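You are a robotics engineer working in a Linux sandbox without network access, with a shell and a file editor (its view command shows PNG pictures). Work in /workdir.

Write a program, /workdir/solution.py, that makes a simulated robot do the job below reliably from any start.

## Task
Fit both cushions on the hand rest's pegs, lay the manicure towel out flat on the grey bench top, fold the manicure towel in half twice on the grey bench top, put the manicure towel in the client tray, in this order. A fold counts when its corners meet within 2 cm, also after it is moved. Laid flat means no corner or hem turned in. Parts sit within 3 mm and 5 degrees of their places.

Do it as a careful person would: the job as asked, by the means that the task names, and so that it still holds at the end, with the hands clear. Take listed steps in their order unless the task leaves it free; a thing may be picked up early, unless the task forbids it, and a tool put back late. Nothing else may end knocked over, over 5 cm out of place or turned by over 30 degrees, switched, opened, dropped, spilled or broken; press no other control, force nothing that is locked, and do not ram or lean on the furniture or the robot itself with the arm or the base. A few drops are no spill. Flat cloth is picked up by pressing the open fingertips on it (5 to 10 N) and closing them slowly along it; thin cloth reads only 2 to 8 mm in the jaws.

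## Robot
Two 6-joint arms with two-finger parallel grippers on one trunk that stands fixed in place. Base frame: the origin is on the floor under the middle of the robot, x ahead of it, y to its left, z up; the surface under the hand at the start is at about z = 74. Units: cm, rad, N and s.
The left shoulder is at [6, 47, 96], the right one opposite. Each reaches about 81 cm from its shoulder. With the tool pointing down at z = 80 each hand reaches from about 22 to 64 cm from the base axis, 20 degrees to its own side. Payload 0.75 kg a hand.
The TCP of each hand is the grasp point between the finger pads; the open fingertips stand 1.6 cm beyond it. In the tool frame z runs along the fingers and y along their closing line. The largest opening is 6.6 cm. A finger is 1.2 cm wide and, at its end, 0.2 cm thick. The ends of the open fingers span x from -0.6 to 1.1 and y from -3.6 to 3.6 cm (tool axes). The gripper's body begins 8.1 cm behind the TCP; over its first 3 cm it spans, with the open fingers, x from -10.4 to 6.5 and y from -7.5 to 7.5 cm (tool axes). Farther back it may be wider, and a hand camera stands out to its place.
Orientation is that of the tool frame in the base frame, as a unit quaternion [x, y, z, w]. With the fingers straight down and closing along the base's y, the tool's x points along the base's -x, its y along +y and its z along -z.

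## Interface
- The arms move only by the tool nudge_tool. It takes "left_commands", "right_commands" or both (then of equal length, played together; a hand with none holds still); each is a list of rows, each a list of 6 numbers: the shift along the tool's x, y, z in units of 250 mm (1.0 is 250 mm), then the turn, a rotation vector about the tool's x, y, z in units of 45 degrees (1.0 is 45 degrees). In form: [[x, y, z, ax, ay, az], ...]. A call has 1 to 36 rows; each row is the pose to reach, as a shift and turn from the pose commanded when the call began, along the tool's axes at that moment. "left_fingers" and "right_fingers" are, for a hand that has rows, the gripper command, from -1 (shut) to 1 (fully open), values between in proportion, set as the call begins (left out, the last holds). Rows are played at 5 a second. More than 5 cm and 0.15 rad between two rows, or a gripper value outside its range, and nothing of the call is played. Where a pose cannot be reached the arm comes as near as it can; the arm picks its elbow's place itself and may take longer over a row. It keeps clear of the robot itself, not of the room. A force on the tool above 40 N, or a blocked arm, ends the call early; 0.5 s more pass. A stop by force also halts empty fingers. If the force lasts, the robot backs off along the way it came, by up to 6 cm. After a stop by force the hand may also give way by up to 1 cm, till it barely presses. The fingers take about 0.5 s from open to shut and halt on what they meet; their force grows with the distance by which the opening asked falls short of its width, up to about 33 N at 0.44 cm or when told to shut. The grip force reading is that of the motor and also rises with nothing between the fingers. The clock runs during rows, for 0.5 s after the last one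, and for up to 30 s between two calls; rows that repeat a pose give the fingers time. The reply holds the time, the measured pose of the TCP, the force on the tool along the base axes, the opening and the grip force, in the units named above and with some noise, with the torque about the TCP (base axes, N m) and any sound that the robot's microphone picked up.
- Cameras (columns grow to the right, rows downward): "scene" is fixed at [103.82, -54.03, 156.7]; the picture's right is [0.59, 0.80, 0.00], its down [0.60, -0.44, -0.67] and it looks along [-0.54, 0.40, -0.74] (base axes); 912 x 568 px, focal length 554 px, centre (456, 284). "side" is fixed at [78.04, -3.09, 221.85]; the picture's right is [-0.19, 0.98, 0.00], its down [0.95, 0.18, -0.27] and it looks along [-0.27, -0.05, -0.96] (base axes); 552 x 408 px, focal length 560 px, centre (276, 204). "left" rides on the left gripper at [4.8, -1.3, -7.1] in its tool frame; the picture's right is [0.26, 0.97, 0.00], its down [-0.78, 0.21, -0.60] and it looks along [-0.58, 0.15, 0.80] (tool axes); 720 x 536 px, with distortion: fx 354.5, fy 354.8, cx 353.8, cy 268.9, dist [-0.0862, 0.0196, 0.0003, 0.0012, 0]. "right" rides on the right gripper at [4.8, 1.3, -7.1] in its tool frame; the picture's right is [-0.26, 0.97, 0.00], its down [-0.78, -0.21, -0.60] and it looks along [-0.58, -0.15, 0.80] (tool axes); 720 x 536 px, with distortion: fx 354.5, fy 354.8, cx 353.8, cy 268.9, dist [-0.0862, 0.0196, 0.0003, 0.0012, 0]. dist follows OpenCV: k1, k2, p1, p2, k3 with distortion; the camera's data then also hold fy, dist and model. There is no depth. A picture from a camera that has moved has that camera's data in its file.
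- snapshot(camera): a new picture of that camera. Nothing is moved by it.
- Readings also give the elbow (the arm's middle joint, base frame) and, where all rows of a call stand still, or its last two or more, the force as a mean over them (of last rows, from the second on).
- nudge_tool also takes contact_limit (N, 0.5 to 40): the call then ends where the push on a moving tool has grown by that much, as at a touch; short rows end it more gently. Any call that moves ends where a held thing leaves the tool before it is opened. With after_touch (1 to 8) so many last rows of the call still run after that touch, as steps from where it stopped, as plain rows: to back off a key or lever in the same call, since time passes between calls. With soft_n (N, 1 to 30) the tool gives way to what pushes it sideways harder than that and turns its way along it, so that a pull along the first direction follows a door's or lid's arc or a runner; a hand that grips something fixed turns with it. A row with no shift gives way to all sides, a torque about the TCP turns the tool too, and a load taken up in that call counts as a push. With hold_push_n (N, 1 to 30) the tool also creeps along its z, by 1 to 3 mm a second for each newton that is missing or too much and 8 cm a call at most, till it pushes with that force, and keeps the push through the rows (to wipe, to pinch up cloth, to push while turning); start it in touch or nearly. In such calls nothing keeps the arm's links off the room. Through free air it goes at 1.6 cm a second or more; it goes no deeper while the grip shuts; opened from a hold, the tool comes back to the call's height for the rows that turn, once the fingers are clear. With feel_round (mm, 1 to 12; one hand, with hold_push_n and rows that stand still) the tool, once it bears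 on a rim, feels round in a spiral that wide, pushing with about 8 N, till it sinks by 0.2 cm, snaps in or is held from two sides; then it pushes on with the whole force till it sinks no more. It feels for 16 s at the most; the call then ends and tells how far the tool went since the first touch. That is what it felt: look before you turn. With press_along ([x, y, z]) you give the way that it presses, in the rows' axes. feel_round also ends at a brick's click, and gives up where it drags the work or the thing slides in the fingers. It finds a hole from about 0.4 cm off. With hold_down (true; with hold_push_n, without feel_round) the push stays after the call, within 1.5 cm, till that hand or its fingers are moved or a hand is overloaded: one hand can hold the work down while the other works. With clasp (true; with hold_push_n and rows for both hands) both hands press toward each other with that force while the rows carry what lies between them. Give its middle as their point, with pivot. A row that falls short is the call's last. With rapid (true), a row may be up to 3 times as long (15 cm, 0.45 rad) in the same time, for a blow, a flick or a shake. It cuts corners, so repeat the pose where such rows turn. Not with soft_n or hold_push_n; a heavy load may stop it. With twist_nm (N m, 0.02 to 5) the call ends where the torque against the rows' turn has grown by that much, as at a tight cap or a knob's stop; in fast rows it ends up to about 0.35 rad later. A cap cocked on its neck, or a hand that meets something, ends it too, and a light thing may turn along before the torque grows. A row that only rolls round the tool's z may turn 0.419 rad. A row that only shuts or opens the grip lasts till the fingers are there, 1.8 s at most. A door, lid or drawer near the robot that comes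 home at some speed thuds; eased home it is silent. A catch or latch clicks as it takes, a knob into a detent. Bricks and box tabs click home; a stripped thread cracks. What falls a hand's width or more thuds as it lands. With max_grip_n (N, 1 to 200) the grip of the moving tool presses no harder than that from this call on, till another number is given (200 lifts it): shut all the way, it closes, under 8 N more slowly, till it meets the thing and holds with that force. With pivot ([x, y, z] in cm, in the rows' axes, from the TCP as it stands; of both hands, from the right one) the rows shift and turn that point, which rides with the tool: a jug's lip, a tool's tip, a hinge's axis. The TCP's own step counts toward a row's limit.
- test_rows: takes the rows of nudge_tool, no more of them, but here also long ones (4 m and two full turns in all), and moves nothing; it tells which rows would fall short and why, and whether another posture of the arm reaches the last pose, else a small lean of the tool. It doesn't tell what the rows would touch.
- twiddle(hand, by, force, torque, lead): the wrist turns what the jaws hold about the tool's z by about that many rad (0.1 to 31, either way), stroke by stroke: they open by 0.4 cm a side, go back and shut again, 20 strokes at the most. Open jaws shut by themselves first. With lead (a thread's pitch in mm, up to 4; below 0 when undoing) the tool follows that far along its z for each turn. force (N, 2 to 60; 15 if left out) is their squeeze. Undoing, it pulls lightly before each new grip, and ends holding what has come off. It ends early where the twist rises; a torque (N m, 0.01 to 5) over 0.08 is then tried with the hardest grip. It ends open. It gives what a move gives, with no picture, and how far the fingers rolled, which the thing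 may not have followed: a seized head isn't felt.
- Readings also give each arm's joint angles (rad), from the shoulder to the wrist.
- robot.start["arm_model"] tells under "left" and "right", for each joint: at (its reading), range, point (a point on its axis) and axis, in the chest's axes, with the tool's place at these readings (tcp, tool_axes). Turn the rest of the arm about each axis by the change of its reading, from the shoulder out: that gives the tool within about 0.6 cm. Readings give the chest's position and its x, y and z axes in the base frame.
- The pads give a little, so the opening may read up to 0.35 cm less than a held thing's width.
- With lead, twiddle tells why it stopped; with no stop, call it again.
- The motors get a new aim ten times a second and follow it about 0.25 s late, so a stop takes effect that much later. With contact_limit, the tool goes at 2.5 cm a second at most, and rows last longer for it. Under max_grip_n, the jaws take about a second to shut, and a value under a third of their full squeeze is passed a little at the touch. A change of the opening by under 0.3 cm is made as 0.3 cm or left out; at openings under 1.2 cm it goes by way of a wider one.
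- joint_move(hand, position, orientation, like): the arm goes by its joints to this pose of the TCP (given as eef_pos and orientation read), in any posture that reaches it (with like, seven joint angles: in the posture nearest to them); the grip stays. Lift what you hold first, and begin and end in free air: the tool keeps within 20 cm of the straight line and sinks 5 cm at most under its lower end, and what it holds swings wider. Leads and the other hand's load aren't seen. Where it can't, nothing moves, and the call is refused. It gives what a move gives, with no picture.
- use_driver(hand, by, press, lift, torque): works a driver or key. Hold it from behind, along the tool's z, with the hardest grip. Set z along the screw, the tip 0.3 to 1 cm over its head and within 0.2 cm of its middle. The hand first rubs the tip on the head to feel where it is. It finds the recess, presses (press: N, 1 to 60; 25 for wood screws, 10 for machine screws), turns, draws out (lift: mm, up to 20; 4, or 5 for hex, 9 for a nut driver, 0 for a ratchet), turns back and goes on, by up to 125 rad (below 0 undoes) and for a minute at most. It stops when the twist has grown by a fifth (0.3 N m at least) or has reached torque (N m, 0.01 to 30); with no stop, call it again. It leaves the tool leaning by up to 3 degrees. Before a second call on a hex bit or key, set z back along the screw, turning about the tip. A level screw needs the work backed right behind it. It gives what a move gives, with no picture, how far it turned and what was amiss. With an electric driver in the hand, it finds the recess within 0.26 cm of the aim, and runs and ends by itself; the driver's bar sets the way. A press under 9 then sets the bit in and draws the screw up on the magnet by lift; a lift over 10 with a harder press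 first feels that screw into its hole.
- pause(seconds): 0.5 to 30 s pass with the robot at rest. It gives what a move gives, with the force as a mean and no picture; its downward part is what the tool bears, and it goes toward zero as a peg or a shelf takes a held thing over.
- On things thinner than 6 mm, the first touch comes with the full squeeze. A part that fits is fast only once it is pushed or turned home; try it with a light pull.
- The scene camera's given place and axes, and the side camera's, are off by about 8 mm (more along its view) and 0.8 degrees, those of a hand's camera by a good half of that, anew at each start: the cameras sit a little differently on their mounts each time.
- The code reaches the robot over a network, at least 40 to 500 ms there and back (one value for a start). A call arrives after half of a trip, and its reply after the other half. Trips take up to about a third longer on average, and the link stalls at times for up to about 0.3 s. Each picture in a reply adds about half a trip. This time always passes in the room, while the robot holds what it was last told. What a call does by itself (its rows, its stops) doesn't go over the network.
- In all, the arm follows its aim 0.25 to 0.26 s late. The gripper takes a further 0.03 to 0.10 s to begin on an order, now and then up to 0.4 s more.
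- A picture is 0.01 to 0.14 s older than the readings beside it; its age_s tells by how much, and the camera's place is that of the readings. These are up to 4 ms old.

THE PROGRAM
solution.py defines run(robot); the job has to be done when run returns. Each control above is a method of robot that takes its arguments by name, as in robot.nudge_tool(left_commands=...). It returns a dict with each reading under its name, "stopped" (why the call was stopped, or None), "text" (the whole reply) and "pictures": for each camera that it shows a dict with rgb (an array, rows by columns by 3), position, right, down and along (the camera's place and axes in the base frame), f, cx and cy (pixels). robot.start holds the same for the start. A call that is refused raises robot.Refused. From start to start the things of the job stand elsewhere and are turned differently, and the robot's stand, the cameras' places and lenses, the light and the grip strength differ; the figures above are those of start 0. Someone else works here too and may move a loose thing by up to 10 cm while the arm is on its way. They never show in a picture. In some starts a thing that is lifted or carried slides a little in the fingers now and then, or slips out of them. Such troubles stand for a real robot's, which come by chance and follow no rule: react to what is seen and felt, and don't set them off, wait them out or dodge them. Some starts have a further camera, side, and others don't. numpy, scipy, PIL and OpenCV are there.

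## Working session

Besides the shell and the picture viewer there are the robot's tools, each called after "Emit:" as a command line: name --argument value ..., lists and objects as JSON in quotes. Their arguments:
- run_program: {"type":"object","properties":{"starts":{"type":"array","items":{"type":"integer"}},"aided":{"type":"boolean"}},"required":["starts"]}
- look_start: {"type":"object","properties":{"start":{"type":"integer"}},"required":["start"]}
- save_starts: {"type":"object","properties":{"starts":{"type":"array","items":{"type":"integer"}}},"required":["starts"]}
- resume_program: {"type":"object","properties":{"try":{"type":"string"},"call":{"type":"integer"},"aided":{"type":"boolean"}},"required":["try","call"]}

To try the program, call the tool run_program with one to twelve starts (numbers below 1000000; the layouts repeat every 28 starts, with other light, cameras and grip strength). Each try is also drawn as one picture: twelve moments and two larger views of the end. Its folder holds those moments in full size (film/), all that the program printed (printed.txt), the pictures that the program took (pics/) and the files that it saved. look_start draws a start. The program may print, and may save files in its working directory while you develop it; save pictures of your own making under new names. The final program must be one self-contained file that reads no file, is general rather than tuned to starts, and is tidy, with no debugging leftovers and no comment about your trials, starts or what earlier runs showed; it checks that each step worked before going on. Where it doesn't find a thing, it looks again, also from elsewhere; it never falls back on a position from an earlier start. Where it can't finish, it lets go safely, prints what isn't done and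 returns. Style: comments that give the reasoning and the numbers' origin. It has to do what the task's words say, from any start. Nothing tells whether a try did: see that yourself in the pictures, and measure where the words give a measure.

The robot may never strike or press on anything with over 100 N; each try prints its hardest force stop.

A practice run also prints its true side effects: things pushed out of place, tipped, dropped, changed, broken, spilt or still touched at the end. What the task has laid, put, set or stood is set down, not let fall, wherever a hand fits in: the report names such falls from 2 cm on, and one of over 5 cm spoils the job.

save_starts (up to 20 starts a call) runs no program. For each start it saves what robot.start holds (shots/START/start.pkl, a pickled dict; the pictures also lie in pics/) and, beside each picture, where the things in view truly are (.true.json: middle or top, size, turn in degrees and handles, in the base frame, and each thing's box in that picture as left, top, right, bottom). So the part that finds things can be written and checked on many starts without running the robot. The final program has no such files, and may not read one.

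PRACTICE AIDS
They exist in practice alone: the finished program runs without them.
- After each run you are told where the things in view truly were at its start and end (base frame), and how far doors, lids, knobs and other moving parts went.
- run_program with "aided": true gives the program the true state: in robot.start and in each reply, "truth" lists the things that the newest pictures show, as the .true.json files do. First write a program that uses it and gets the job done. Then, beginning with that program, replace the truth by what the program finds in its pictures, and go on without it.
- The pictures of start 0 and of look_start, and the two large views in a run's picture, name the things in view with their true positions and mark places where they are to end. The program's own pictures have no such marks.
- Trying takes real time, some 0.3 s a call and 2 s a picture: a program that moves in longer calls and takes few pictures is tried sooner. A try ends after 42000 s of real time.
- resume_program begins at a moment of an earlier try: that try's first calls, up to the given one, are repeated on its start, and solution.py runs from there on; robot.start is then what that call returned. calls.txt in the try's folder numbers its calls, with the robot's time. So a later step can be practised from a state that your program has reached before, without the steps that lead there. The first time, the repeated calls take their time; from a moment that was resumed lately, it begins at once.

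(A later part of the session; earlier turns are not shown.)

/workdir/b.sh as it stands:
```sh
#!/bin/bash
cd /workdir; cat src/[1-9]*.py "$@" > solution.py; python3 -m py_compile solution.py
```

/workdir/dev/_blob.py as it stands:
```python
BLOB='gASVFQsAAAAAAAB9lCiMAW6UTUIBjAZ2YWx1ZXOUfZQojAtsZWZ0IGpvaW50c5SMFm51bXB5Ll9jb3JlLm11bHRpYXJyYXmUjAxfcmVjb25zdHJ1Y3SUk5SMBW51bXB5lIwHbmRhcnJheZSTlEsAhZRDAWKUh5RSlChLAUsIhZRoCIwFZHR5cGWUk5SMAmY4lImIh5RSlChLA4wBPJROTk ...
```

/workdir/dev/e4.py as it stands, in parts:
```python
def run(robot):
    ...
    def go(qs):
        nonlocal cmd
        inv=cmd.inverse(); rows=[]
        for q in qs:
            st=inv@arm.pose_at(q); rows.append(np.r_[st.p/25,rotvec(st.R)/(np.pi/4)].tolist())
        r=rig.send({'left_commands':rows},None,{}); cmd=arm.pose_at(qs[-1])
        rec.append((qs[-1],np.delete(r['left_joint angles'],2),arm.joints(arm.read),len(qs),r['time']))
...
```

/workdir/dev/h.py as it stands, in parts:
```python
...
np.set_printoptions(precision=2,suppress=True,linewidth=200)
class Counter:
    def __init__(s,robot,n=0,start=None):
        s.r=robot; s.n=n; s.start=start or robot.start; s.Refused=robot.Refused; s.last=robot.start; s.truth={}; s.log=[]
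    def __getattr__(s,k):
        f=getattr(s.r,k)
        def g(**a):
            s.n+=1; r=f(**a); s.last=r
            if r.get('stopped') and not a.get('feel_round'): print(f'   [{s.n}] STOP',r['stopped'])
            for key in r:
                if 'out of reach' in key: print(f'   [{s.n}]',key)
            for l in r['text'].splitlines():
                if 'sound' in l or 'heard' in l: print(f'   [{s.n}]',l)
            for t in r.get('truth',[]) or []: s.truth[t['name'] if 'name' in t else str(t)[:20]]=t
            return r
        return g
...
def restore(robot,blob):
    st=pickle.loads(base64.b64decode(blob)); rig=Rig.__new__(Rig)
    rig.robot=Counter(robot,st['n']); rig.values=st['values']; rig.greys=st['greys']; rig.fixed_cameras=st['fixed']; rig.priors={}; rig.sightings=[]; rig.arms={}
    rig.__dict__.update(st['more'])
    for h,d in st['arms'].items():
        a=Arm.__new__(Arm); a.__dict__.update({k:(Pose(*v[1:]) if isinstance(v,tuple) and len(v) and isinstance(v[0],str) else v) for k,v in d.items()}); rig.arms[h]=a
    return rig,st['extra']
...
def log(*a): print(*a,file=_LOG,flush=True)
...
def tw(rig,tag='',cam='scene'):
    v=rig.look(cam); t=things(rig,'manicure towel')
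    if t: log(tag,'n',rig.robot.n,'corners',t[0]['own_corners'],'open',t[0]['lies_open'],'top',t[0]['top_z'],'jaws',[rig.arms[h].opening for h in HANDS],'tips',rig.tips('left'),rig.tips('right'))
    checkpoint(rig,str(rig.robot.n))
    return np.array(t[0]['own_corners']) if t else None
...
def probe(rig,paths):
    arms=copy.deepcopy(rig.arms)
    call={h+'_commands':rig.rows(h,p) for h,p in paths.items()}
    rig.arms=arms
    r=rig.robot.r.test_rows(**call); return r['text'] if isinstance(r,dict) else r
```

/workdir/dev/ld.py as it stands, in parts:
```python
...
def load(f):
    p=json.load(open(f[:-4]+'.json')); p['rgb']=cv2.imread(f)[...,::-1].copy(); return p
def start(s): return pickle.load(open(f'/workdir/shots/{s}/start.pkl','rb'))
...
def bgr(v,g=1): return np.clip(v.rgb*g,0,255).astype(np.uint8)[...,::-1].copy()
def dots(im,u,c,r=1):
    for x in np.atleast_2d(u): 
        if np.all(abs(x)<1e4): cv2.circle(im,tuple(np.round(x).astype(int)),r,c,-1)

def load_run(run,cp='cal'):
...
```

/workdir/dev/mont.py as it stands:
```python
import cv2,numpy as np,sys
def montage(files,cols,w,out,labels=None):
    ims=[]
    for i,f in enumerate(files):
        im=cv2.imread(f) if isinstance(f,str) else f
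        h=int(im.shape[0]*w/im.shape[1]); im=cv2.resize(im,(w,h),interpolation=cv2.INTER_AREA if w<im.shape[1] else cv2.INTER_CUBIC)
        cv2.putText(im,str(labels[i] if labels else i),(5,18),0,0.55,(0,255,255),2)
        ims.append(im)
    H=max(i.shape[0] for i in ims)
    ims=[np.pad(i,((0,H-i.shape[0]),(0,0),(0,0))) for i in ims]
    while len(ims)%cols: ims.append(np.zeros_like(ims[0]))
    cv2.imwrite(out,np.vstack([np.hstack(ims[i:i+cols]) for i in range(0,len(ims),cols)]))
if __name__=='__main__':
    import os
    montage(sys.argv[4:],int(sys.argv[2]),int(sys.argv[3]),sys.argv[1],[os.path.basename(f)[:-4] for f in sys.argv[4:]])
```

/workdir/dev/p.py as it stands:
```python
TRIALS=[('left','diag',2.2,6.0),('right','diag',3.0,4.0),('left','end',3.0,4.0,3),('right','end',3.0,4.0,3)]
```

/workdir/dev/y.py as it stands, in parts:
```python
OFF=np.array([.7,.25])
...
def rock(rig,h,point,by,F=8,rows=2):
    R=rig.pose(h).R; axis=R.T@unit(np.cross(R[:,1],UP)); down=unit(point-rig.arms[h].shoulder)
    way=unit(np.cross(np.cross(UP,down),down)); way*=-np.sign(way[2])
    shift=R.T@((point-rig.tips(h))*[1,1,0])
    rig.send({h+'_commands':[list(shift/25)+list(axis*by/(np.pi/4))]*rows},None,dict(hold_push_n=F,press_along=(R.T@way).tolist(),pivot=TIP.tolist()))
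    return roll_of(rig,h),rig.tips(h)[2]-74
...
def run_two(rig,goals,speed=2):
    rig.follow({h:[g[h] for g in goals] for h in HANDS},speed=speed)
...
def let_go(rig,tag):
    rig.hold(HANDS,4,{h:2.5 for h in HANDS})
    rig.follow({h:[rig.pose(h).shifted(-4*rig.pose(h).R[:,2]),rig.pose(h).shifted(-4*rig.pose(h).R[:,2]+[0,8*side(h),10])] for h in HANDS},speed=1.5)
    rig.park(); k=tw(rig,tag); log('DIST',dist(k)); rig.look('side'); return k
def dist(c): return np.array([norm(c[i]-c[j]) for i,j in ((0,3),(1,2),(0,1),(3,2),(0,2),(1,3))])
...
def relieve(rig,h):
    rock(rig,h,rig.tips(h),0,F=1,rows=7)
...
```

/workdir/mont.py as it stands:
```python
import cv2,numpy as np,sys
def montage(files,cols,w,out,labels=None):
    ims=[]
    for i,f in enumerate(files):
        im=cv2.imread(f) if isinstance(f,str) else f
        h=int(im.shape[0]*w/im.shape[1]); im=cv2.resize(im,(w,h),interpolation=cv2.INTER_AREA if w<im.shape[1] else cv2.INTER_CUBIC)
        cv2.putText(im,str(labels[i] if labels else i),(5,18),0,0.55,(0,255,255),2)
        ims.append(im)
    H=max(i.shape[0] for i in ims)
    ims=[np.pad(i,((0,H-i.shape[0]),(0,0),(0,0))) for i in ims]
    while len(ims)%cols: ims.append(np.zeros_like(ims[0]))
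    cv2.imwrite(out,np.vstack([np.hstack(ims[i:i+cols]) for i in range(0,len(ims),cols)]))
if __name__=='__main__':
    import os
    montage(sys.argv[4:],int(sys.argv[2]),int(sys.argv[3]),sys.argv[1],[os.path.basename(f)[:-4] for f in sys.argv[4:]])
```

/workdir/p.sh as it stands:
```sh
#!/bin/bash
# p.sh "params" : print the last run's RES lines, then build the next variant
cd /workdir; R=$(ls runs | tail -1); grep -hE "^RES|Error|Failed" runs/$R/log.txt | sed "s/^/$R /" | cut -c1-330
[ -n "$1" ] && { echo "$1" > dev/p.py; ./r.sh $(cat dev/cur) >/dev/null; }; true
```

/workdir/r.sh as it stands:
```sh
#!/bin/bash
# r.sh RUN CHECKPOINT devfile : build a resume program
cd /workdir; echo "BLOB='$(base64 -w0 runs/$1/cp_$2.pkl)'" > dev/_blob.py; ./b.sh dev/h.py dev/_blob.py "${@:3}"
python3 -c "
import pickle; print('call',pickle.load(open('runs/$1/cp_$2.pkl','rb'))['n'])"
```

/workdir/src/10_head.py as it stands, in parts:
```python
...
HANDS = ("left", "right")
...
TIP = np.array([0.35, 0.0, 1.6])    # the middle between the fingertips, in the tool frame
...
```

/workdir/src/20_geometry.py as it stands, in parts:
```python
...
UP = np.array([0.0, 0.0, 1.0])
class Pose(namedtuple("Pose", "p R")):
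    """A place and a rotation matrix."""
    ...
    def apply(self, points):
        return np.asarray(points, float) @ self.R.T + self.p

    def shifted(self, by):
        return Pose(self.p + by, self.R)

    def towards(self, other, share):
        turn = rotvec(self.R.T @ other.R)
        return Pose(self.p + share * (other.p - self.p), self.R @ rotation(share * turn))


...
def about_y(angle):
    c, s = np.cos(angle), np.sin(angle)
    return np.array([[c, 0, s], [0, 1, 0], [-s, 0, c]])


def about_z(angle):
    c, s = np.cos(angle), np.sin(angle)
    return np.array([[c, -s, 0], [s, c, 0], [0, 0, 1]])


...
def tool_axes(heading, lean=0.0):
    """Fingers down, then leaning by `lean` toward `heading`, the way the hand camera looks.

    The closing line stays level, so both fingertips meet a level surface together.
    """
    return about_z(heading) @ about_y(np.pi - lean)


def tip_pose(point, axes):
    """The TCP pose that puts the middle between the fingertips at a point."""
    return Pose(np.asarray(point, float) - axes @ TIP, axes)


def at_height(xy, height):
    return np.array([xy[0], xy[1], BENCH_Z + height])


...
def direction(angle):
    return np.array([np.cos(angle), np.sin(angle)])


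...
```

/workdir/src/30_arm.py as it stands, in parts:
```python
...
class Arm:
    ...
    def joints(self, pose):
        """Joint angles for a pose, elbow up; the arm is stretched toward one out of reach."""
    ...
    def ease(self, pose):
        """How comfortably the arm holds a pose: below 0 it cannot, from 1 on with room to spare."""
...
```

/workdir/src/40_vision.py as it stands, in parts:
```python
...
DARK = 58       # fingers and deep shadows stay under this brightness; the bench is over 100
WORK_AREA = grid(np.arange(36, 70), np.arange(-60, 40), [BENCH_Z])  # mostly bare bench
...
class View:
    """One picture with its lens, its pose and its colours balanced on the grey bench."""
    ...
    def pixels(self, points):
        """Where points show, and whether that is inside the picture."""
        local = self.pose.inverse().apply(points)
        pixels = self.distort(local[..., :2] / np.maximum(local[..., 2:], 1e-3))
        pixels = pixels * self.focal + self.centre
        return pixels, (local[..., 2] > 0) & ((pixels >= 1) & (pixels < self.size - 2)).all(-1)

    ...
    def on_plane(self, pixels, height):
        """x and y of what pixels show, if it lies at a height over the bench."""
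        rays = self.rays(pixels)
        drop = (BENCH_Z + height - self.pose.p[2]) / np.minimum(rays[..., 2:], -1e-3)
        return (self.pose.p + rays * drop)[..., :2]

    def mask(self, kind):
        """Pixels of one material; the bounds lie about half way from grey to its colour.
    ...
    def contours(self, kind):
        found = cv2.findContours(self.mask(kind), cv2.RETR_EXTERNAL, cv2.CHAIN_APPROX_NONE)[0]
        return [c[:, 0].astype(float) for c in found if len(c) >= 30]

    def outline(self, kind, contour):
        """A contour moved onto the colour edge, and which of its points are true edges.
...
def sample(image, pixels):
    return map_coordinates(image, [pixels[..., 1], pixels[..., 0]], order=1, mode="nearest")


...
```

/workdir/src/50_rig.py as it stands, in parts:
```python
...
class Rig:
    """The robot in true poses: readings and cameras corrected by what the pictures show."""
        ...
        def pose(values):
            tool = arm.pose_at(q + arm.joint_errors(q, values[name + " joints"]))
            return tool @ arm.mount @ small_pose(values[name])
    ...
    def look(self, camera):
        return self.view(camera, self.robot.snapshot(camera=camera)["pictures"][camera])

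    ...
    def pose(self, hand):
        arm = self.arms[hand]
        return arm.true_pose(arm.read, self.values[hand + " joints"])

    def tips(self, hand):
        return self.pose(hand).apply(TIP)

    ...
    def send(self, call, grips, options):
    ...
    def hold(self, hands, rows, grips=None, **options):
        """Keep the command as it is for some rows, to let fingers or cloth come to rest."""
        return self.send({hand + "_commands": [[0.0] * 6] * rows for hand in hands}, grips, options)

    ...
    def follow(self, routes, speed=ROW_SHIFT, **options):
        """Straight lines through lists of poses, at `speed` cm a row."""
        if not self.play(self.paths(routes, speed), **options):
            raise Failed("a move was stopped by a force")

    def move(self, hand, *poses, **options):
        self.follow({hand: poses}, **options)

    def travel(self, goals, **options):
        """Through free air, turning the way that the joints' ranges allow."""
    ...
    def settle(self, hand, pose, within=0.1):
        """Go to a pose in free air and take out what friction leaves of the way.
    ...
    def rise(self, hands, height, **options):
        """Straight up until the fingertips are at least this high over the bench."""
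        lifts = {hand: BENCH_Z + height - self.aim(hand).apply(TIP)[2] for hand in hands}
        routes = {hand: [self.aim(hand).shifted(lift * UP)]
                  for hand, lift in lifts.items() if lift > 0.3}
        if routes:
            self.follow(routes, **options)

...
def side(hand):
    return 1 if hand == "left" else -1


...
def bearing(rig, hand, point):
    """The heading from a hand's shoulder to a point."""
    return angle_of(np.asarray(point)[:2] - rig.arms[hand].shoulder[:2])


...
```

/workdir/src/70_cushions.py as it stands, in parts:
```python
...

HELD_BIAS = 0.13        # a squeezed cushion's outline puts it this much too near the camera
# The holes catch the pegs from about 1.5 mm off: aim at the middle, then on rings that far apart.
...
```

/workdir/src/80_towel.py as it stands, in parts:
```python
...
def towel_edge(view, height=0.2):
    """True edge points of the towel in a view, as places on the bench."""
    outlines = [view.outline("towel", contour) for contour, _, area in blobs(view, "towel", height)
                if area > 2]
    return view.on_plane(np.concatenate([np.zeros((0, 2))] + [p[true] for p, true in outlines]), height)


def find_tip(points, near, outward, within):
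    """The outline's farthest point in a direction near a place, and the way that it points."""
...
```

View /workdir/v/a.png

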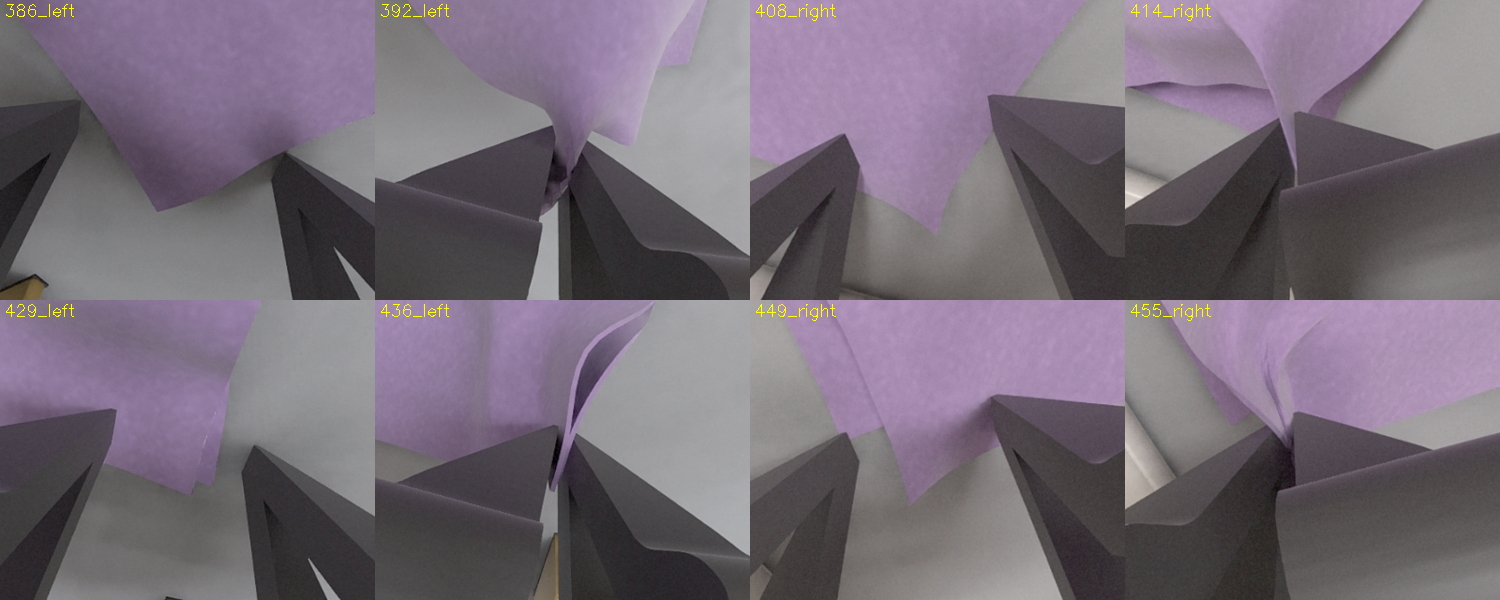

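```bash
cd /workdir; cut -c1-220 runs/042_start5/log.txt | tail -12; tail -3 runs/057_start5/calls.txt | cut -c1-150; sed -n 322,324p runs/057_start5/calls.txt | cut -c1-150; ls runs/042_start5; tail -5 runs/042_start5/solution.py
```

```text
  press left [ 0.06 -0.23  0.59] [ 0.25 -0.56  0.57] [ 0.44 -0.92  0.57] level 0.3 roll 0.4 2
pressed n 344 corners [[43.8, 15.2, 74.4], [44.8, -23.6, 74.1], [45.5, -23.8, 74.7], [44.2, 15.2, 74.6]] open 0.51 top 75.5 jaws [4.99, 4.93] tips [33.84 -5.37 74.57] [44.89 -3.65 74.46]
  shut [0.62, 1.39] [0.62, 1.03] [0.43 0.45]
pinched n 347 corners [[43.3, 13.6, 74.4], [45.5, -21.5, 74.1], [46.3, -21.6, 74.7], [43.7, 13.6, 74.6]] open 0.45 top 76.4 jaws [0.62, 1.03] tips [34.07 -5.15 74.58] [44.86 -3.61 74.46]
hang n 351 corners [[40.4, -2.5, 78.3], [39.6, -3.6, 78.2], [44.5, -4.8, 79.8], [46.2, -4.0, 81.4]] open 0.07 top 99.7 jaws [0.31, 0.99] tips [33.94 -4.22 98.29] [45.06 -4.18 98.03]
L 18.86356889805326 [6.75 5.29 1.36 2.47 4.93 7.35] span 11.100000000000001 10.970915915692164 11.12471004775882
start n 355 corners [[39.7, 11.8, 74.1], [39.2, 11.3, 74.1], [45.1, 10.2, 75.2], [46.3, 12.0, 76.9]] open 0.07 top 94.9 jaws [0.31, 0.99] tips [33.78 11.82 93.55] [45.18 11.81 93.57]
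span 11.398271750164746
laid n 358 corners [[37.2, 5.6, 75.1], [37.8, 4.8, 74.1], [43.5, 2.8, 74.1], [44.4, 3.0, 74.2]] open 0.27 top 77.2 jaws [0.31, 0.99] tips [ 34.12 -14.25  75.21] [ 44.95 -13.94  74.87]
[7.71 6.04 1.41 0.93 6.97 6.84] [35.03 24.4 ] span 10.837773155100772
fold 2 n 362 corners [[38.3, 6.8, 75.1], [38.8, 6.0, 74.1], [44.2, 3.5, 74.1], [45.5, 3.3, 74.3]] open 0.29 top 77.2 jaws [6.6, 6.6] tips [29.84 35.9  98.03] [ 29.98 -36.04  98.54]
DIST [8.05 5.95 1.37 1.33 6.83 7.23]
404 599.7 s nudge_tool
405 601.3 s nudge_tool
406 601.4 s snapshot
322 486.5 s snapshot
323 486.6 s snapshot
324 489.9 s nudge_tool
calls.txt
cp_282.pkl
cp_304.pkl
cp_307.pkl
cp_311.pkl
cp_315.pkl
cp_318.pkl
cp_322.pkl
cp_344.pkl
cp_347.pkl
cp_351.pkl
cp_355.pkl
cp_358.pkl
cp_362.pkl
film
film.png
log.txt
looks.pkl
pics
printed.txt
solution.py
def run(robot):
    rig,_=restore(robot,BLOB); c=tw(rig,'start')[:,:2]+OFF
    pl=np.array([c[3,0]-13.9,c[3,1]-2]); pr=np.array([c[2,0]-13.9,c[2,1]+2])
    k=fold1(rig,pl,pr,(32.5,-5))[:,:2]+OFF
    far=np.array([np.mean([k[[0,3],0].max(),k[[1,2],0].max()]),(k[:,1].max()+k[:,1].min())/2]); fold2(rig,far+[-12.4,0],far+[-1.3,0])
```

```bash
cd /workdir; cat >> dev/h.py <<'E'
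_T0=time.time()
def clock(rig,tag=''): log('clock',tag,'wall %.0f sim %.0f n %d'%(time.time()-_T0,rig.robot.last['time'],rig.robot.n))
E
cat > dev/t16.py <<'E'
@guarded
def run(robot):
    rig,_=restore(robot,BLOB); clock(rig)
    rig.follow({h:[rig.pose(h).shifted([0,12,0.2])] for h in HANDS},speed=1.2); tw(rig,'dragged')
    k=let_go(rig,'fold 1'); clock(rig)
    st=k[[1,2],:2].mean(0)+OFF; pr=st-2.2*direction(-np.pi/4); pl=st+[-12.4,1.8]
    rig.travel({'left':tip_pose(at_height(pl+[0,12],14),tool_axes(-1.2,.5)),'right':tip_pose(at_height(pr+[0,-10],14),tool_axes(1,0))})
    for hr,lr in ((135,0),(135,15),(135,30),(120,30),(-45,0),(-45,-15)):
        for hl,ll in ((-62,35),(-90,35),(-90,48)):
            P={'left':tip_pose(at_height(pl,3),tool_axes(*np.radians([hl,ll]))),'right':tip_pose(at_height(pr,3),tool_axes(*np.radians([hr,lr])))}
            log(hr,lr,hl,ll,np.array([rig.arms[h].ease(P[h]) for h in HANDS]),probe(rig,{h:[rig.pose(h).towards(P[h],s) for s in (.3,.6,.8,1)] for h in HANDS})[:260].replace('\n',' '))
    clock(rig)
E
./r.sh 042_start5 318 dev/y.py dev/t16.py
```

```text
call 318
```

Emit:
resume_program --try "042_start5" --call 318 --aided true

```text
start 5: the program ran to its end; ended at 490 s after 7 calls; force stops 0; side effects: none; picture: runs/058_start5/film.png
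truly, at the start (base frame, cm): cushion middle [39.5, 39.2, 75.8], turned 127.0 degrees; cushion middle [43.4, 11.7, 75.8], turned -27.0 degrees; manicure towel middle [51.1, -9.8, 76.1], its own corners [[51.1, 1.2, 74.1], [40.4, -8.0, 74.5], [57.4, -20.4, 74.1], [57.5, -4.6, 75.6]], 27% lying open; grey bench top top [58.0, -10.0, 74.0], turned -90.0 degrees; tray top [44.2, -34.8, 74.4], turned -88.0 degrees; hand rest middle [54.0, 24.5, 77.1], turned -90.0 degrees; client tray middle [44.2, -34.8, 75.1], turned -88.0 degrees
truly, at the end (base frame, cm): cushion middle [54.2, 28.9, 80.8], turned -90.0 degrees; cushion middle [54.2, 20.0, 80.8], turned -90.0 degrees; manicure towel middle [37.3, 7.0, 74.2], its own corners [[43.4, 26.5, 74.4], [43.5, -12.5, 74.1], [44.2, -12.8, 74.7], [43.8, 26.4, 74.6]], 50% lying open; grey bench top top [58.0, -10.0, 74.0], turned -90.0 degrees; tray top [45.2, -38.5, 74.4], turned -84.0 degrees; client tray middle [45.2, -38.5, 75.1], turned -84.0 degrees; hand rest middle [54.2, 24.5, 77.1], turned -90.0 degrees
EXC KeyError('time')
```

```bash
cd /workdir; R=$(ls runs | tail -1); cut -c1-330 runs/$R/log.txt; ./crop.sh $R 3
```

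```text
clock  wall 2253 sim 477 n 318
dragged n 320 corners [[43.4, 26.5, 74.4], [43.5, -12.8, 74.1], [44.2, -13.0, 74.8], [43.9, 26.3, 74.5]] open 0.47 top 76.3 jaws [0.26, 0.24] tips [32.49 25.04 74.87] [ 32.22 -11.3   74.72]
fold 1 n 324 corners [[43.4, 26.5, 74.4], [43.5, -12.5, 74.1], [44.2, -12.8, 74.7], [43.8, 26.4, 74.6]] open 0.5 top 75.5 jaws [6.6, 6.53] tips [29.89 36.15 97.91] [ 29.9  -36.02  98.22]
DIST [ 0.46  0.97 39.   39.2  39.31 38.9 ]
Traceback (most recent call last):
  File "solution.py", line 1323, in g
    try: f(robot)
         ~^^^^^^^
  File "solution.py", line 1433, in run
    k=let_go(rig,'fold 1'); clock(rig)
                            ~~~~~^^^^^
  File "solution.py", line 1338, in clock
    def clock(rig,tag=''): log('clock',tag,'wall %.0f sim %.0f n %d'%(time.time()-_T0,rig.robot.last['time'],rig.robot.n))
                                                                                      ~~~~~~~~~~~~~~^^^^^^^^
KeyError: 'time'
```

```bash
cd /workdir; python3 - <<'E'
s=open('dev/h.py').read()
s=s.replace("s.n+=1; r=f(**a); s.last=r","s.n+=1; w=time.time(); r=f(**a); s.last=r; s.t=r.get('time',getattr(s,'t',0)); print(s.n,k,'%.1f %.1f'%(s.t,time.time()-w),file=_TIMES,flush=True)")
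s=s.replace("rig.robot.last['time'],rig.robot.n","getattr(rig.robot,'__dict__').get('t',0),rig.robot.n").replace("getattr(s,'t',0)","s.__dict__.get('t',0)")
s=s.replace("class Counter:","_TIMES=open('times.txt','w')\nclass Counter:")
open('dev/h.py','w').write(s)
E
cat > dev/t16.py <<'E'
def own(rig,tag):
    k=tw(rig,tag); return k+np.r_[OFF,0]
def tilted(rig,h,point,axes):
    arm,outward=rig.arms[h],bearing(rig,h,point)
    poses=[tip_pose(point,about_z(outward)@about_y(-t)@about_z(-outward)@axes) for t in np.radians(np.arange(0,90,3))]
    return next((p for p in poses if arm.ease(p)>0.4),max(poses,key=arm.ease))
def down(rig,h,pose,F=8):
    pt=pose.apply(TIP)
    rig.move(h,pose.shifted(1.5*UP),speed=1.5); rig.settle(h,pose.shifted(1.5*UP),0.2); rig.move(h,pose.shifted(0.3*UP),speed=0.6)
    r,z=rock(rig,h,pt,0,F,rows=5); k=0
    while abs(r)>.008 and k<3: r,z=rock(rig,h,pt,-r,F); k+=1
    log('  down',h,rig.tips(h)-pt,np.degrees(r),k)
@guarded
def run(robot):
    rig,_=restore(robot,BLOB); clock(rig)
    rig.follow({h:[rig.pose(h).shifted([0,12,0.2])] for h in HANDS},speed=2)
    rig.hold(HANDS,2,{h:2.5 for h in HANDS}); rig.rise(HANDS,9); k=own(rig,'fold 1')
    st=k[[1,2],:2].mean(0); pr=st-2.2*direction(-np.pi/4); pl=st+[-12.0,1.8]
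    R={'right':tool_axes(*np.radians(RH)),'left':tool_axes(*np.radians(LH))}
    PR=tip_pose(at_height(pr,0),R['right'])
    rig.travel({'right':PR.shifted(6*UP),'left':tip_pose(at_height(pl+[0,12],9),R['left'])},grips={'right':6,'left':4},max_grip_n=33)
    rig.look('right'); rig.look('left')
    down(rig,'right',PR); rig.look('right')
    for hl,ll in ((-62,35),(-90,35),(-90,48),(-40,35)):
        P=tip_pose(at_height(pl,0.5),tool_axes(*np.radians([hl,ll])))
        log(hl,ll,rig.arms['left'].ease(P),probe(rig,{'left':[rig.pose('left').towards(P,s) for s in (.3,.6,.8,1)]})[:260].replace('\n',' '))
    rig.hold(['right'],5,{'right':0},max_grip_n=12); rig.hold(['right'],1,{'right':0},max_grip_n=33); relieve(rig,'right'); rig.look('right'); own(rig,'squeezed')
    rig.move('left',tip_pose(at_height(pl+[0,5],7),R['left']))
    tip,out=find_tip(towel_edge(rig.look('left'),.5),pl,-3*np.pi/4,6); log('fold corner',tip,np.degrees(out),pl)
    pl=tip+[1.2,1.8]; PL=tip_pose(at_height(pl,0),R['left'])
    down(rig,'left',PL); rig.look('left')
    by=rig.pose('left').R.T@np.array([1.2,0,0])/25
    rig.send({'left_commands':[list(by*s)+[0,0,0] for s in (0,.3,.7,1,1)]},{'left':0},dict(max_grip_n=12)); rig.hold(['left'],1,{'left':0},max_grip_n=33); relieve(rig,'left'); rig.look('left'); own(rig,'pinched')
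    clock(rig)
    d=(rig.tips('left')-rig.tips('right'))[:2]; d[0]=min(d[0],-9.5); x=pr[0]; y0=pr[1]
    B=lambda x,y,hh:{'right':tilted(rig,'right',at_height((x,y),hh),R['right']),'left':tilted(rig,'left',at_height(d+(x,y),hh),R['left'])}
    ye=-9
    run_two(rig,[B(x,y0,4),B(x,y0+2,14),B(x,y0+2,28),B(x,ye-6,41)],2.5); rig.hold(HANDS,3); k=own(rig,'hang'); rig.look('right'); rig.look('left')
    L=rig.tips('right')[2]-k[[0,3],2].mean(); log('L',L,dist(k),d)
    if dist(k)[1]>3: return
    run_two(rig,[B(x,ye-8,L+1)],2)
    run_two(rig,[B(x,ye-3,L-.5),B(x,ye+2.5,L-2.5),B(x,ye+19.5,L-19.7)],2.5); k=own(rig,'half'); rig.look('right'); rig.look('side')
    goal=k[[0,3],:2].mean(0)+1.9*direction(3*np.pi/4)
    run_two(rig,[B(goal[0],goal[1]+9,10.5),B(goal[0],goal[1]+3,4.5)],2); k=own(rig,'near'); rig.look('right')
    for hh in (2.5,1.2):
        goal=rig.tips('right')[:2]+(k[[0,3]].mean(0)-k[[1,2]].mean(0))[:2]
        run_two(rig,[B(*goal,hh)],.8); k=own(rig,'over'); rig.look('right'); log(dist(k))
    rig.hold(HANDS,3,{h:1.6 for h in HANDS}); k=own(rig,'open'); rig.look('right'); log(dist(k))
    rig.follow({h:[rig.pose(h).shifted(-2*rig.pose(h).R[:,2]+UP),rig.pose(h).shifted([0,6*side(h),10])] for h in HANDS},speed=1.5)
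    k=own(rig,'fold 2'); rig.look('right'); rig.look('left'); rig.look('side'); log('RES',dist(k)); clock(rig)
E
echo "042_start5 318 dev/y.py dev/p.py dev/t16.py" > dev/cur; ./p.sh "RH,LH=(135,25),(-75,38)" >/dev/null; python3 - <<'E'
import sys; sys.path.insert(0,'dev')
from ld import *
rig,L=load_run('runs/042_start5','318')
src=open('dev/t16.py').read(); exec(src[src.index('def tilted'):src.index('def down')])
R={'right':tool_axes(*np.radians((135,25))),'left':tool_axes(*np.radians((-75,38)))}
for y,hh in ((-11,0),(-9,14),(-9,28),(-15,41),(-17,38),(-6,35),(10.5,18),(0,10),(-7,1)):
    o=[]
    for h,x in (('right',43),('left',33)):
        p=tilted(rig,h,at_height((x,y),hh),R[h]); o+=[round(rig.arms[h].ease(p),2),p.R[:,2],np.degrees(rig.arms[h].joints(p)[3:]).round()]
    print(y,hh,*o)
E
```

```text
-11 0 0.85 [-0.3   0.3  -0.91] [  27.   65. -114.] 0.32 [ 0.16 -0.59 -0.79] [-27.  17.  36.]
-9 14 1.56 [-0.3   0.3  -0.91] [  25.   82. -103.] 1.09 [ 0.16 -0.59 -0.79] [-17.  30.  25.]
-9 28 0.66 [-0.23  0.37 -0.9 ] [ 26.  96. -97.] 1.65 [ 0.16 -0.59 -0.79] [-10.  53.  17.]
-15 41 0.41 [-0.09  0.48 -0.87] [  28.  103. -100.] 0.49 [ 0.26 -0.82 -0.52] [-10.  47.  15.]
-17 38 0.69 [-0.15  0.42 -0.9 ] [  27.  104. -102.] 0.47 [ 0.25 -0.82 -0.52] [-10.  44.  14.]
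-6 35 0.62 [-0.08  0.54 -0.84] [ 29.  88. -99.] 1.28 [ 0.16 -0.59 -0.79] [-11.  63.  17.]
10.5 18 0.56 [-0.04  0.7  -0.71] [  37.   55. -108.] 1.01 [ 0.16 -0.59 -0.79] [-39.  29.  60.]
0 10 0.57 [-0.24  0.37 -0.9 ] [ 27.  77. -99.] 0.4 [ 0.16 -0.59 -0.79] [-41.  18.  55.]
-7 1 0.53 [-0.3   0.3  -0.91] [  27.   69. -108.] 0.12 [ 0.16 -0.59 -0.79] [-42.  14.  53.]
```

```bash
cd /workdir; sed -i 's/for t in np.radians(np.arange(0,90,3))\]/for t in np.radians(sorted(np.arange(-30,90,3),key=abs))]/' dev/t16.py; ./p.sh "RH,LH=(135,25),(-75,34)" >/dev/null
```

```text
(no output)
```

Emit:
resume_program --try "042_start5" --call 318 --aided true

```text
start 5: the program ran to its end; ended at 510 s after 25 calls; force stops 0; side effects: tw towel is still touched; picture: runs/059_start5/film.png
truly, at the start (base frame, cm): cushion middle [39.5, 39.2, 75.8], turned 127.0 degrees; cushion middle [43.4, 11.7, 75.8], turned -27.0 degrees; manicure towel middle [51.1, -9.8, 76.1], its own corners [[51.1, 1.2, 74.1], [40.4, -8.0, 74.5], [57.4, -20.4, 74.1], [57.5, -4.6, 75.6]], 27% lying open; grey bench top top [58.0, -10.0, 74.0], turned -90.0 degrees; tray top [44.2, -34.8, 74.4], turned -88.0 degrees; hand rest middle [54.0, 24.5, 77.1], turned -90.0 degrees; client tray middle [44.2, -34.8, 75.1], turned -88.0 degrees
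truly, at the end (base frame, cm): cushion middle [54.2, 28.9, 80.8], turned -90.0 degrees; cushion middle [54.2, 20.0, 80.8], turned -90.0 degrees; manicure towel middle [37.6, 6.4, 74.3], its own corners [[43.6, 25.7, 74.4], [44.3, -11.6, 74.1], [44.7, -12.4, 75.9], [44.2, 25.4, 74.4]], 47% lying open; grey bench top top [58.0, -10.0, 74.0], turned -90.0 degrees; tray top [45.2, -38.5, 74.4], turned -84.0 degrees; client tray middle [45.2, -38.5, 75.1], turned -84.0 degrees; hand rest middle [54.2, 24.5, 77.1], turned -90.0 degrees
EXC Failed("the towel's tip is not where it should be")
```

```bash
cd /workdir; R=$(ls runs | tail -1); cut -c1-250 runs/$R/log.txt; ./crop.sh $R 5
```

```text
clock  wall 5 sim 0 n 318
fold 1 n 322 corners [[43.4, 26.4, 74.4], [43.4, -12.6, 74.1], [44.1, -12.9, 74.7], [43.9, 26.3, 74.6]] open 0.5 top 75.5 jaws [2.46, 2.53] tips [32.25 25.43 82.67] [ 32.1  -11.63  82.07]
  down right [0.15 0.08 0.51] -0.5313387618447682 3
-62 35 0.4467158555458841 every row is in reach
-90 35 0.6695700893231794 every row is in reach
-90 48 0.7140762336421452 every row is in reach
-40 35 0.6567542314191367 every row is in reach
squeezed n 337 corners [[43.6, 25.7, 74.4], [44.3, -11.6, 74.1], [44.8, -12.4, 75.9], [44.2, 25.4, 74.4]] open 0.47 top 76.6 jaws [3.96, 0.35] tips [32.53  1.23 82.79] [ 42.88 -11.07  74.5 ]
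Traceback (most recent call last):
  File "solution.py", line 1324, in g
    try: f(robot)
         ~^^^^^^^
  File "solution.py", line 1459, in run
    tip,out=find_tip(towel_edge(rig.look('left'),.5),pl,-3*np.pi/4,6); log('fold corner',tip,np.degrees(out),pl)
            ~~~~~~~~^^^^^^^^^^^^^^^^^^^^^^^^^^^^^^^^^^^^^^^^^^^^^^^^^
  File "solution.py", line 1266, in find_tip
    raise Failed("the towel's tip is not where it should be")
<run_path>.Failed: the towel's tip is not where it should be
```

View /workdir/v/a.png

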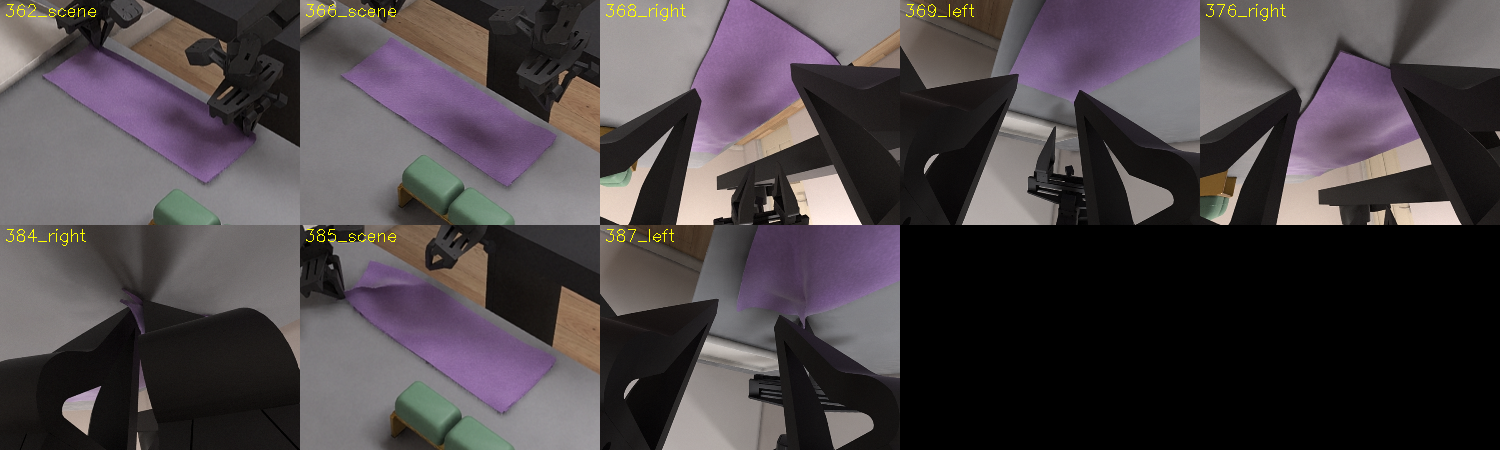

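```bash
cd /workdir; cat runs/059_start5/times.txt
```

```text
319 nudge_tool 479.3 27.1
320 nudge_tool 485.9 56.4
321 nudge_tool 487.5 7.5
322 snapshot 487.5 1.3
323 nudge_tool 490.6 5.4
324 snapshot 490.6 2.0
325 snapshot 490.6 1.1
326 nudge_tool 492.5 3.1
327 nudge_tool 494.1 9.1
328 nudge_tool 495.6 12.2
329 nudge_tool 496.6 7.2
330 nudge_tool 497.6 6.5
331 nudge_tool 498.5 7.0
332 snapshot 498.5 1.2
333 nudge_tool 505.2 46.0
334 nudge_tool 506.0 6.1
335 nudge_tool 507.9 16.9
336 snapshot 507.9 1.2
337 snapshot 507.9 2.0
338 nudge_tool 509.7 14.4
339 snapshot 509.7 1.4
```

```bash
cd /workdir; cat > dev/c1.py <<'E'
from ld import *
rig,L=load_run('/workdir/runs/059_start5','337')
def vw(l):
    v=View(l['camera'],load(l['file']),l['grey']); v.pose=Pose(*l['pose']); return v
ims=[]
for l in L[1:]:
    v=vw(l)
    if l['camera']=='scene': continue
    cs=v.contours('towel'); print(l['file'],[ (len(c),v.on_plane(c,.3).min(0),v.on_plane(c,.3).max(0)) for c in cs])
    pts=towel_edge(v,.5); print(len(pts))
    if len(pts): print([pts[np.argmax(pts@direction(a))] for a in np.radians([-45,-135])])
    im=bgr(v)
    for c in cs:
        p,t=v.outline('towel',c); dots(im,p[t],(0,255,0)); dots(im,p[~t],(0,0,255))
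    ims.append(im)
cv2.imwrite('/workdir/v/a.png',np.vstack([np.hstack(ims[1:3]),np.hstack(ims[3:5])]))
E
cd dev; python3 c1.py
```

```text
/workdir/runs/059_start5/pics/368_right.png [(1107, array([ 29.01, -13.21]), array([44.5 , 29.47]))]
690
[array([ 44.36, -12.21]), array([ 30.01, -12.71])]
/workdir/runs/059_start5/pics/369_left.png [(40, array([ 63.41, -14.38]), array([ 67.31, -12.78])), (1481, array([ 31.09, -24.17]), array([82.85,  7.81]))]
14
[array([ 65.65, -12.68]), array([ 62.36, -12.16])]
/workdir/runs/059_start5/pics/376_right.png [(51, array([44.25, -2.71]), array([44.99, -0.33])), (53, array([46.61, -2.64]), array([47.39, -1.53])), (103, array([46.47, -4.61]), array([47.3 , -2.78])), (80, array([45.88, -5.48]), array([46.44, -3.96])), (43, array([ 38.12, -12.67]), array([ 39.08, -12.23])), (46, array([ 39.23, -13.46]), array([ 40.05, -13.07])), (1136, array([ 26.51, -13.42]), array([45.22, 32.1 ]))]
413
[array([ 42.76, -13.13]), array([27.22, -5.33])]
/workdir/runs/059_start5/pics/384_right.png [(234, array([37.12, 10.08]), array([44.35, 30.05])), (37, array([ 37.85, -12.37]), array([ 38.51, -12.09])), (863, array([ 30.61, -11.96]), array([44.62, 11.46]))]
159
[array([ 44.69, -12.08]), array([ 44.23, -11.81])]
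/workdir/runs/059_start5/pics/387_left.png [(104, array([ 83.39, -25.47]), array([106.18, -20.39])), (45, array([ 71.26, -51.13]), array([ 80.51, -39.64])), (38, array([ 65.79, -44.75]), array([ 72.21, -36.05])), (1523, array([ 31.4 , -27.76]), array([85.89,  1.24]))]
0
```

View /workdir/v/a.png

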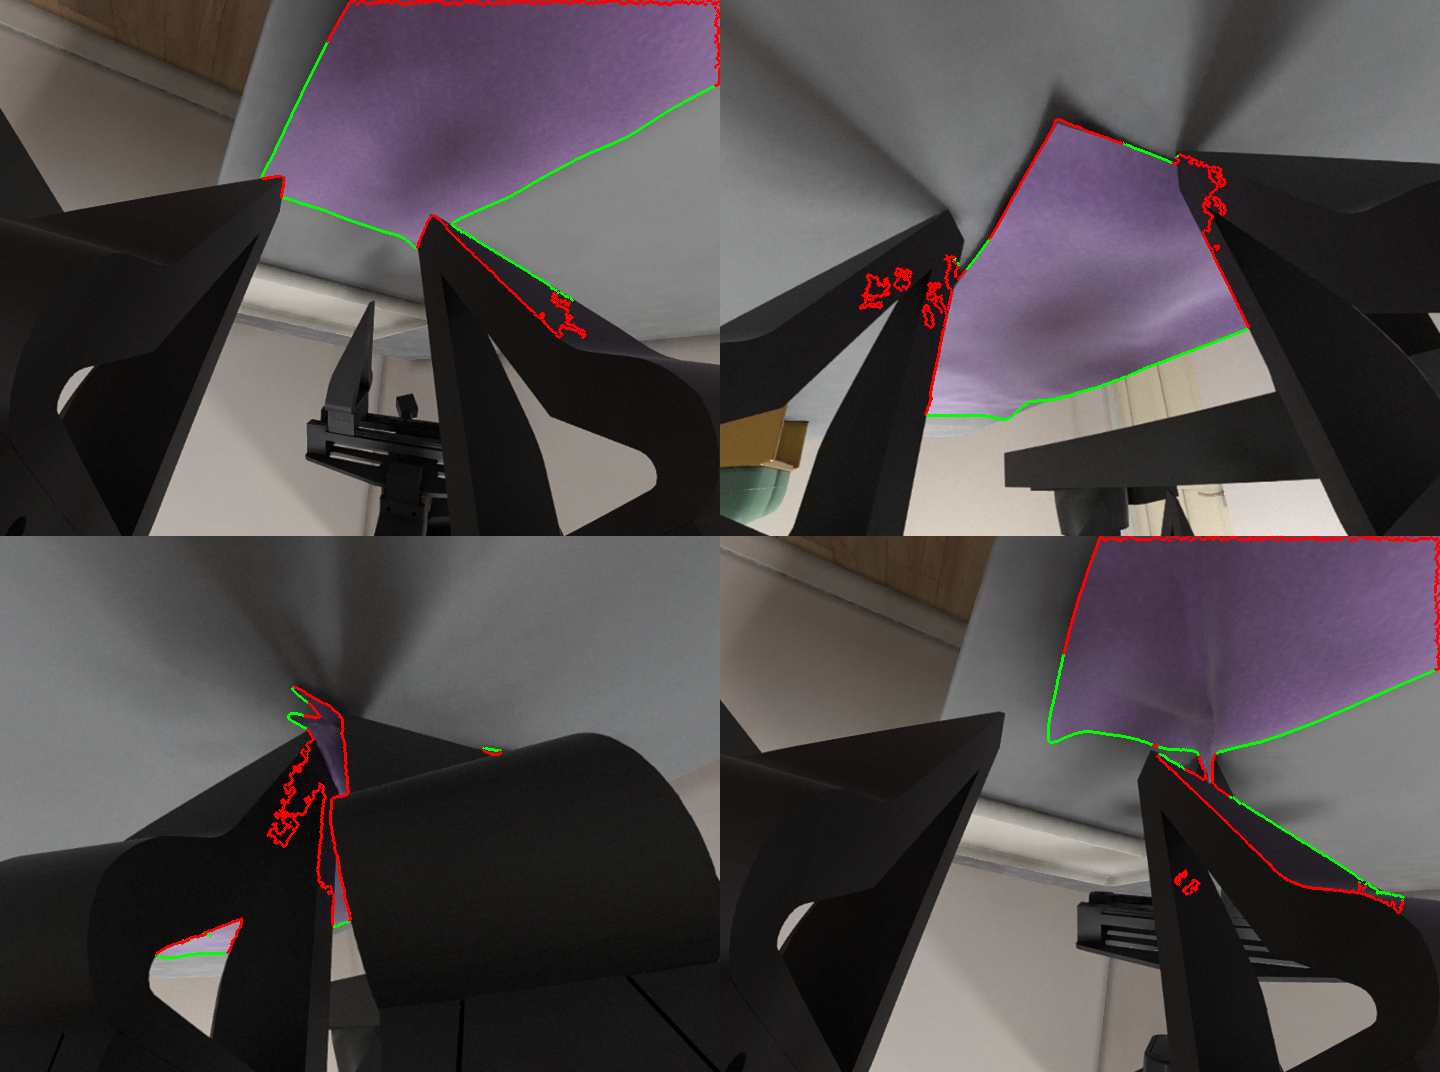

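```bash
cd /workdir; cat > dev/c2.py <<'E'
from ld import *
fs=sorted(glob.glob('/workdir/runs/05[79]_start5/pics/*right.png')+glob.glob('/workdir/runs/05[79]_start5/pics/*left.png'))
for f in fs:
    if '000_' in f: continue
    v=View('left',load(f),np.ones(3,np.float32)); m=cv2.erode(v.mask('towel'),np.ones((5,5)))>0
    print(f[-26:],np.histogram(v.brightness[m],[0,20,30,40,50,60,70,80,100,130,256])[0], np.histogram(v.brightness[~m],[0,20,30,40,50,60,70,80,100,130,256])[0]//1000)
E
cd dev; python3 c2.py; python3 - <<'E'
import sys; sys.path.insert(0,'/workdir/dev')
from ld import *
for s in range(0,40,3):
    st=start(s); rig=Rig(type('R',(),{'start':st})())
    o=[]
    for v in rig.first_views:
        m=cv2.erode(v.mask('towel'),np.ones((5,5)))>0
        px,seen=v.pixels(WORK_AREA); b=sample(v.brightness,px[seen]); b=b[b>DARK]
        o.append((v.camera,int(np.median(b)) if len(b) else None,np.percentile(v.brightness[m],[2,50]).round().tolist() if m.sum()>100 else None))
    print(s,o)
E
```

```text
7_start5/pics/386_left.png [  510  1281  2301  3595  3780 10407  9426 54741 20814     0] [82 16 14 17 17 15 15 39 55  4]
7_start5/pics/392_left.png [ 1124  8617  4755   872   522   614  2035 21114 18306  7339] [52 63 26 12  1  1  6 46 58 49]
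_start5/pics/408_right.png [   60   833  4166  7933  1372   152   120  4851 85250 17363] [24 69 17 11 10 12  8 12 61 35]
_start5/pics/414_right.png [   33   601  5570  2396   947   777   727  8320 31893 15994] [ 32  35  50  34  19  12   8   9 100  15]
7_start5/pics/429_left.png [  998  6697  5418   878   790  2807 10693 35512 37470     0] [65 34 16 11 16 11  7 22 94  3]
7_start5/pics/436_left.png [ 1406  4196  3198   967  1327  2780  4764 19723 56772   911] [42 43 58 14  6  3  2  7 73 36]
_start5/pics/449_right.png [ 1454     4  3562  6651  1823   744  1563  2668 76171 10978] [14 67 29  8  5 10  9 25 71 37]
_start5/pics/455_right.png [  741   140  5579  2914   390   447   970  1110 40631 40004] [27 41 51 31 13 12  9 19 45 39]
_start5/pics/368_right.png [    1     0     2    29    66    74   117  4342 27943 35397] [  7  53  47  24   7   2   1   3  10 159]
9_start5/pics/369_left.png [    0     0  2613    15    19   165 11040 26749 32920  2818] [64 55 13 10 12  7 11 21 41 70]
_start5/pics/376_right.png [    0   601  1014   105    92   120   189  6845 31992 17058] [18 66 31 16  8  6  9 26 82 59]
_start5/pics/384_right.png [1075  824  258  603  624  420  106  316  224 1120] [ 76 110  11   7  14   9  10  20 100  18]
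9_start5/pics/387_left.png [   86     2  4298   479   104 12881 14791 21207 19186  1235] [60 54 11  7 13  8 15 26 52 60]
0 [('scene', 130, [36.0, 86.0]), ('right', 116, [32.0, 95.0]), ('left', 121, [48.0, 99.0]), ('side', 120, [46.0, 84.0])]
3 [('scene', 150, [46.0, 103.0]), ('right', 150, [51.0, 127.0]), ('left', 135, [65.0, 124.0]), ('side', 147, [58.0, 111.0])]
6 [('scene', 157, [42.0, 113.0]), ('right', 125, [43.0, 112.0]), ('left', 148, [65.0, 133.0]), ('side', 147, [60.0, 118.0])]
9 [('scene', 144, [32.0, 85.0]), ('right', 123, [56.0, 108.0]), ('left', 122, [59.0, 111.0]), ('side', 114, [43.0, 78.0])]
12 [('scene', 151, [50.0, 124.0]), ('right', 149, [56.0, 141.0]), ('left', 142, [81.0, 144.0]), ('side', 138, [72.0, 112.0])]
15 [('scene', 129, [48.0, 99.0]), ('right', 131, [48.0, 104.0]), ('left', 128, [53.0, 92.0]), ('side', 130, [54.0, 88.0])]
18 [('scene', 112, [29.0, 75.0]), ('right', 127, [54.0, 115.0]), ('left', 115, [46.0, 107.0]), ('side', 114, [46.0, 84.0])]
21 [('scene', 126, [34.0, 98.0]), ('right', 122, [46.0, 105.0]), ('left', 109, [24.0, 94.0]), ('side', 119, [51.0, 83.0])]
24 [('scene', 107, [36.0, 80.0]), ('right', 116, [31.0, 106.0]), ('left', 115, [60.0, 104.0]), ('side', 97, [44.0, 81.0])]
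27 [('scene', 117, [25.0, 91.0]), ('right', 113, [50.0, 100.0]), ('left', 126, [66.0, 100.0]), ('side', 121, [49.0, 89.0])]
30 [('scene', 79, [19.0, 59.0]), ('right', 115, [31.0, 99.0]), ('left', 111, [46.0, 102.0]), ('side', 99, [49.0, 74.0])]
33 [('scene', 114, [34.0, 77.0]), ('right', 106, [44.0, 91.0]), ('left', 103, [56.0, 89.0]), ('side', 100, [46.0, 79.0])]
36 [('scene', 114, [36.0, 77.0]), ('right', 113, [29.0, 94.0]), ('left', 107, [51.0, 90.0]), ('side', 122, [43.0, 88.0])]
39 [('scene', 135, [46.0, 93.0]), ('right', 108, [39.0, 93.0]), ('left', 142, [74.0, 111.0]), ('side', 134, [62.0, 98.0])]
```

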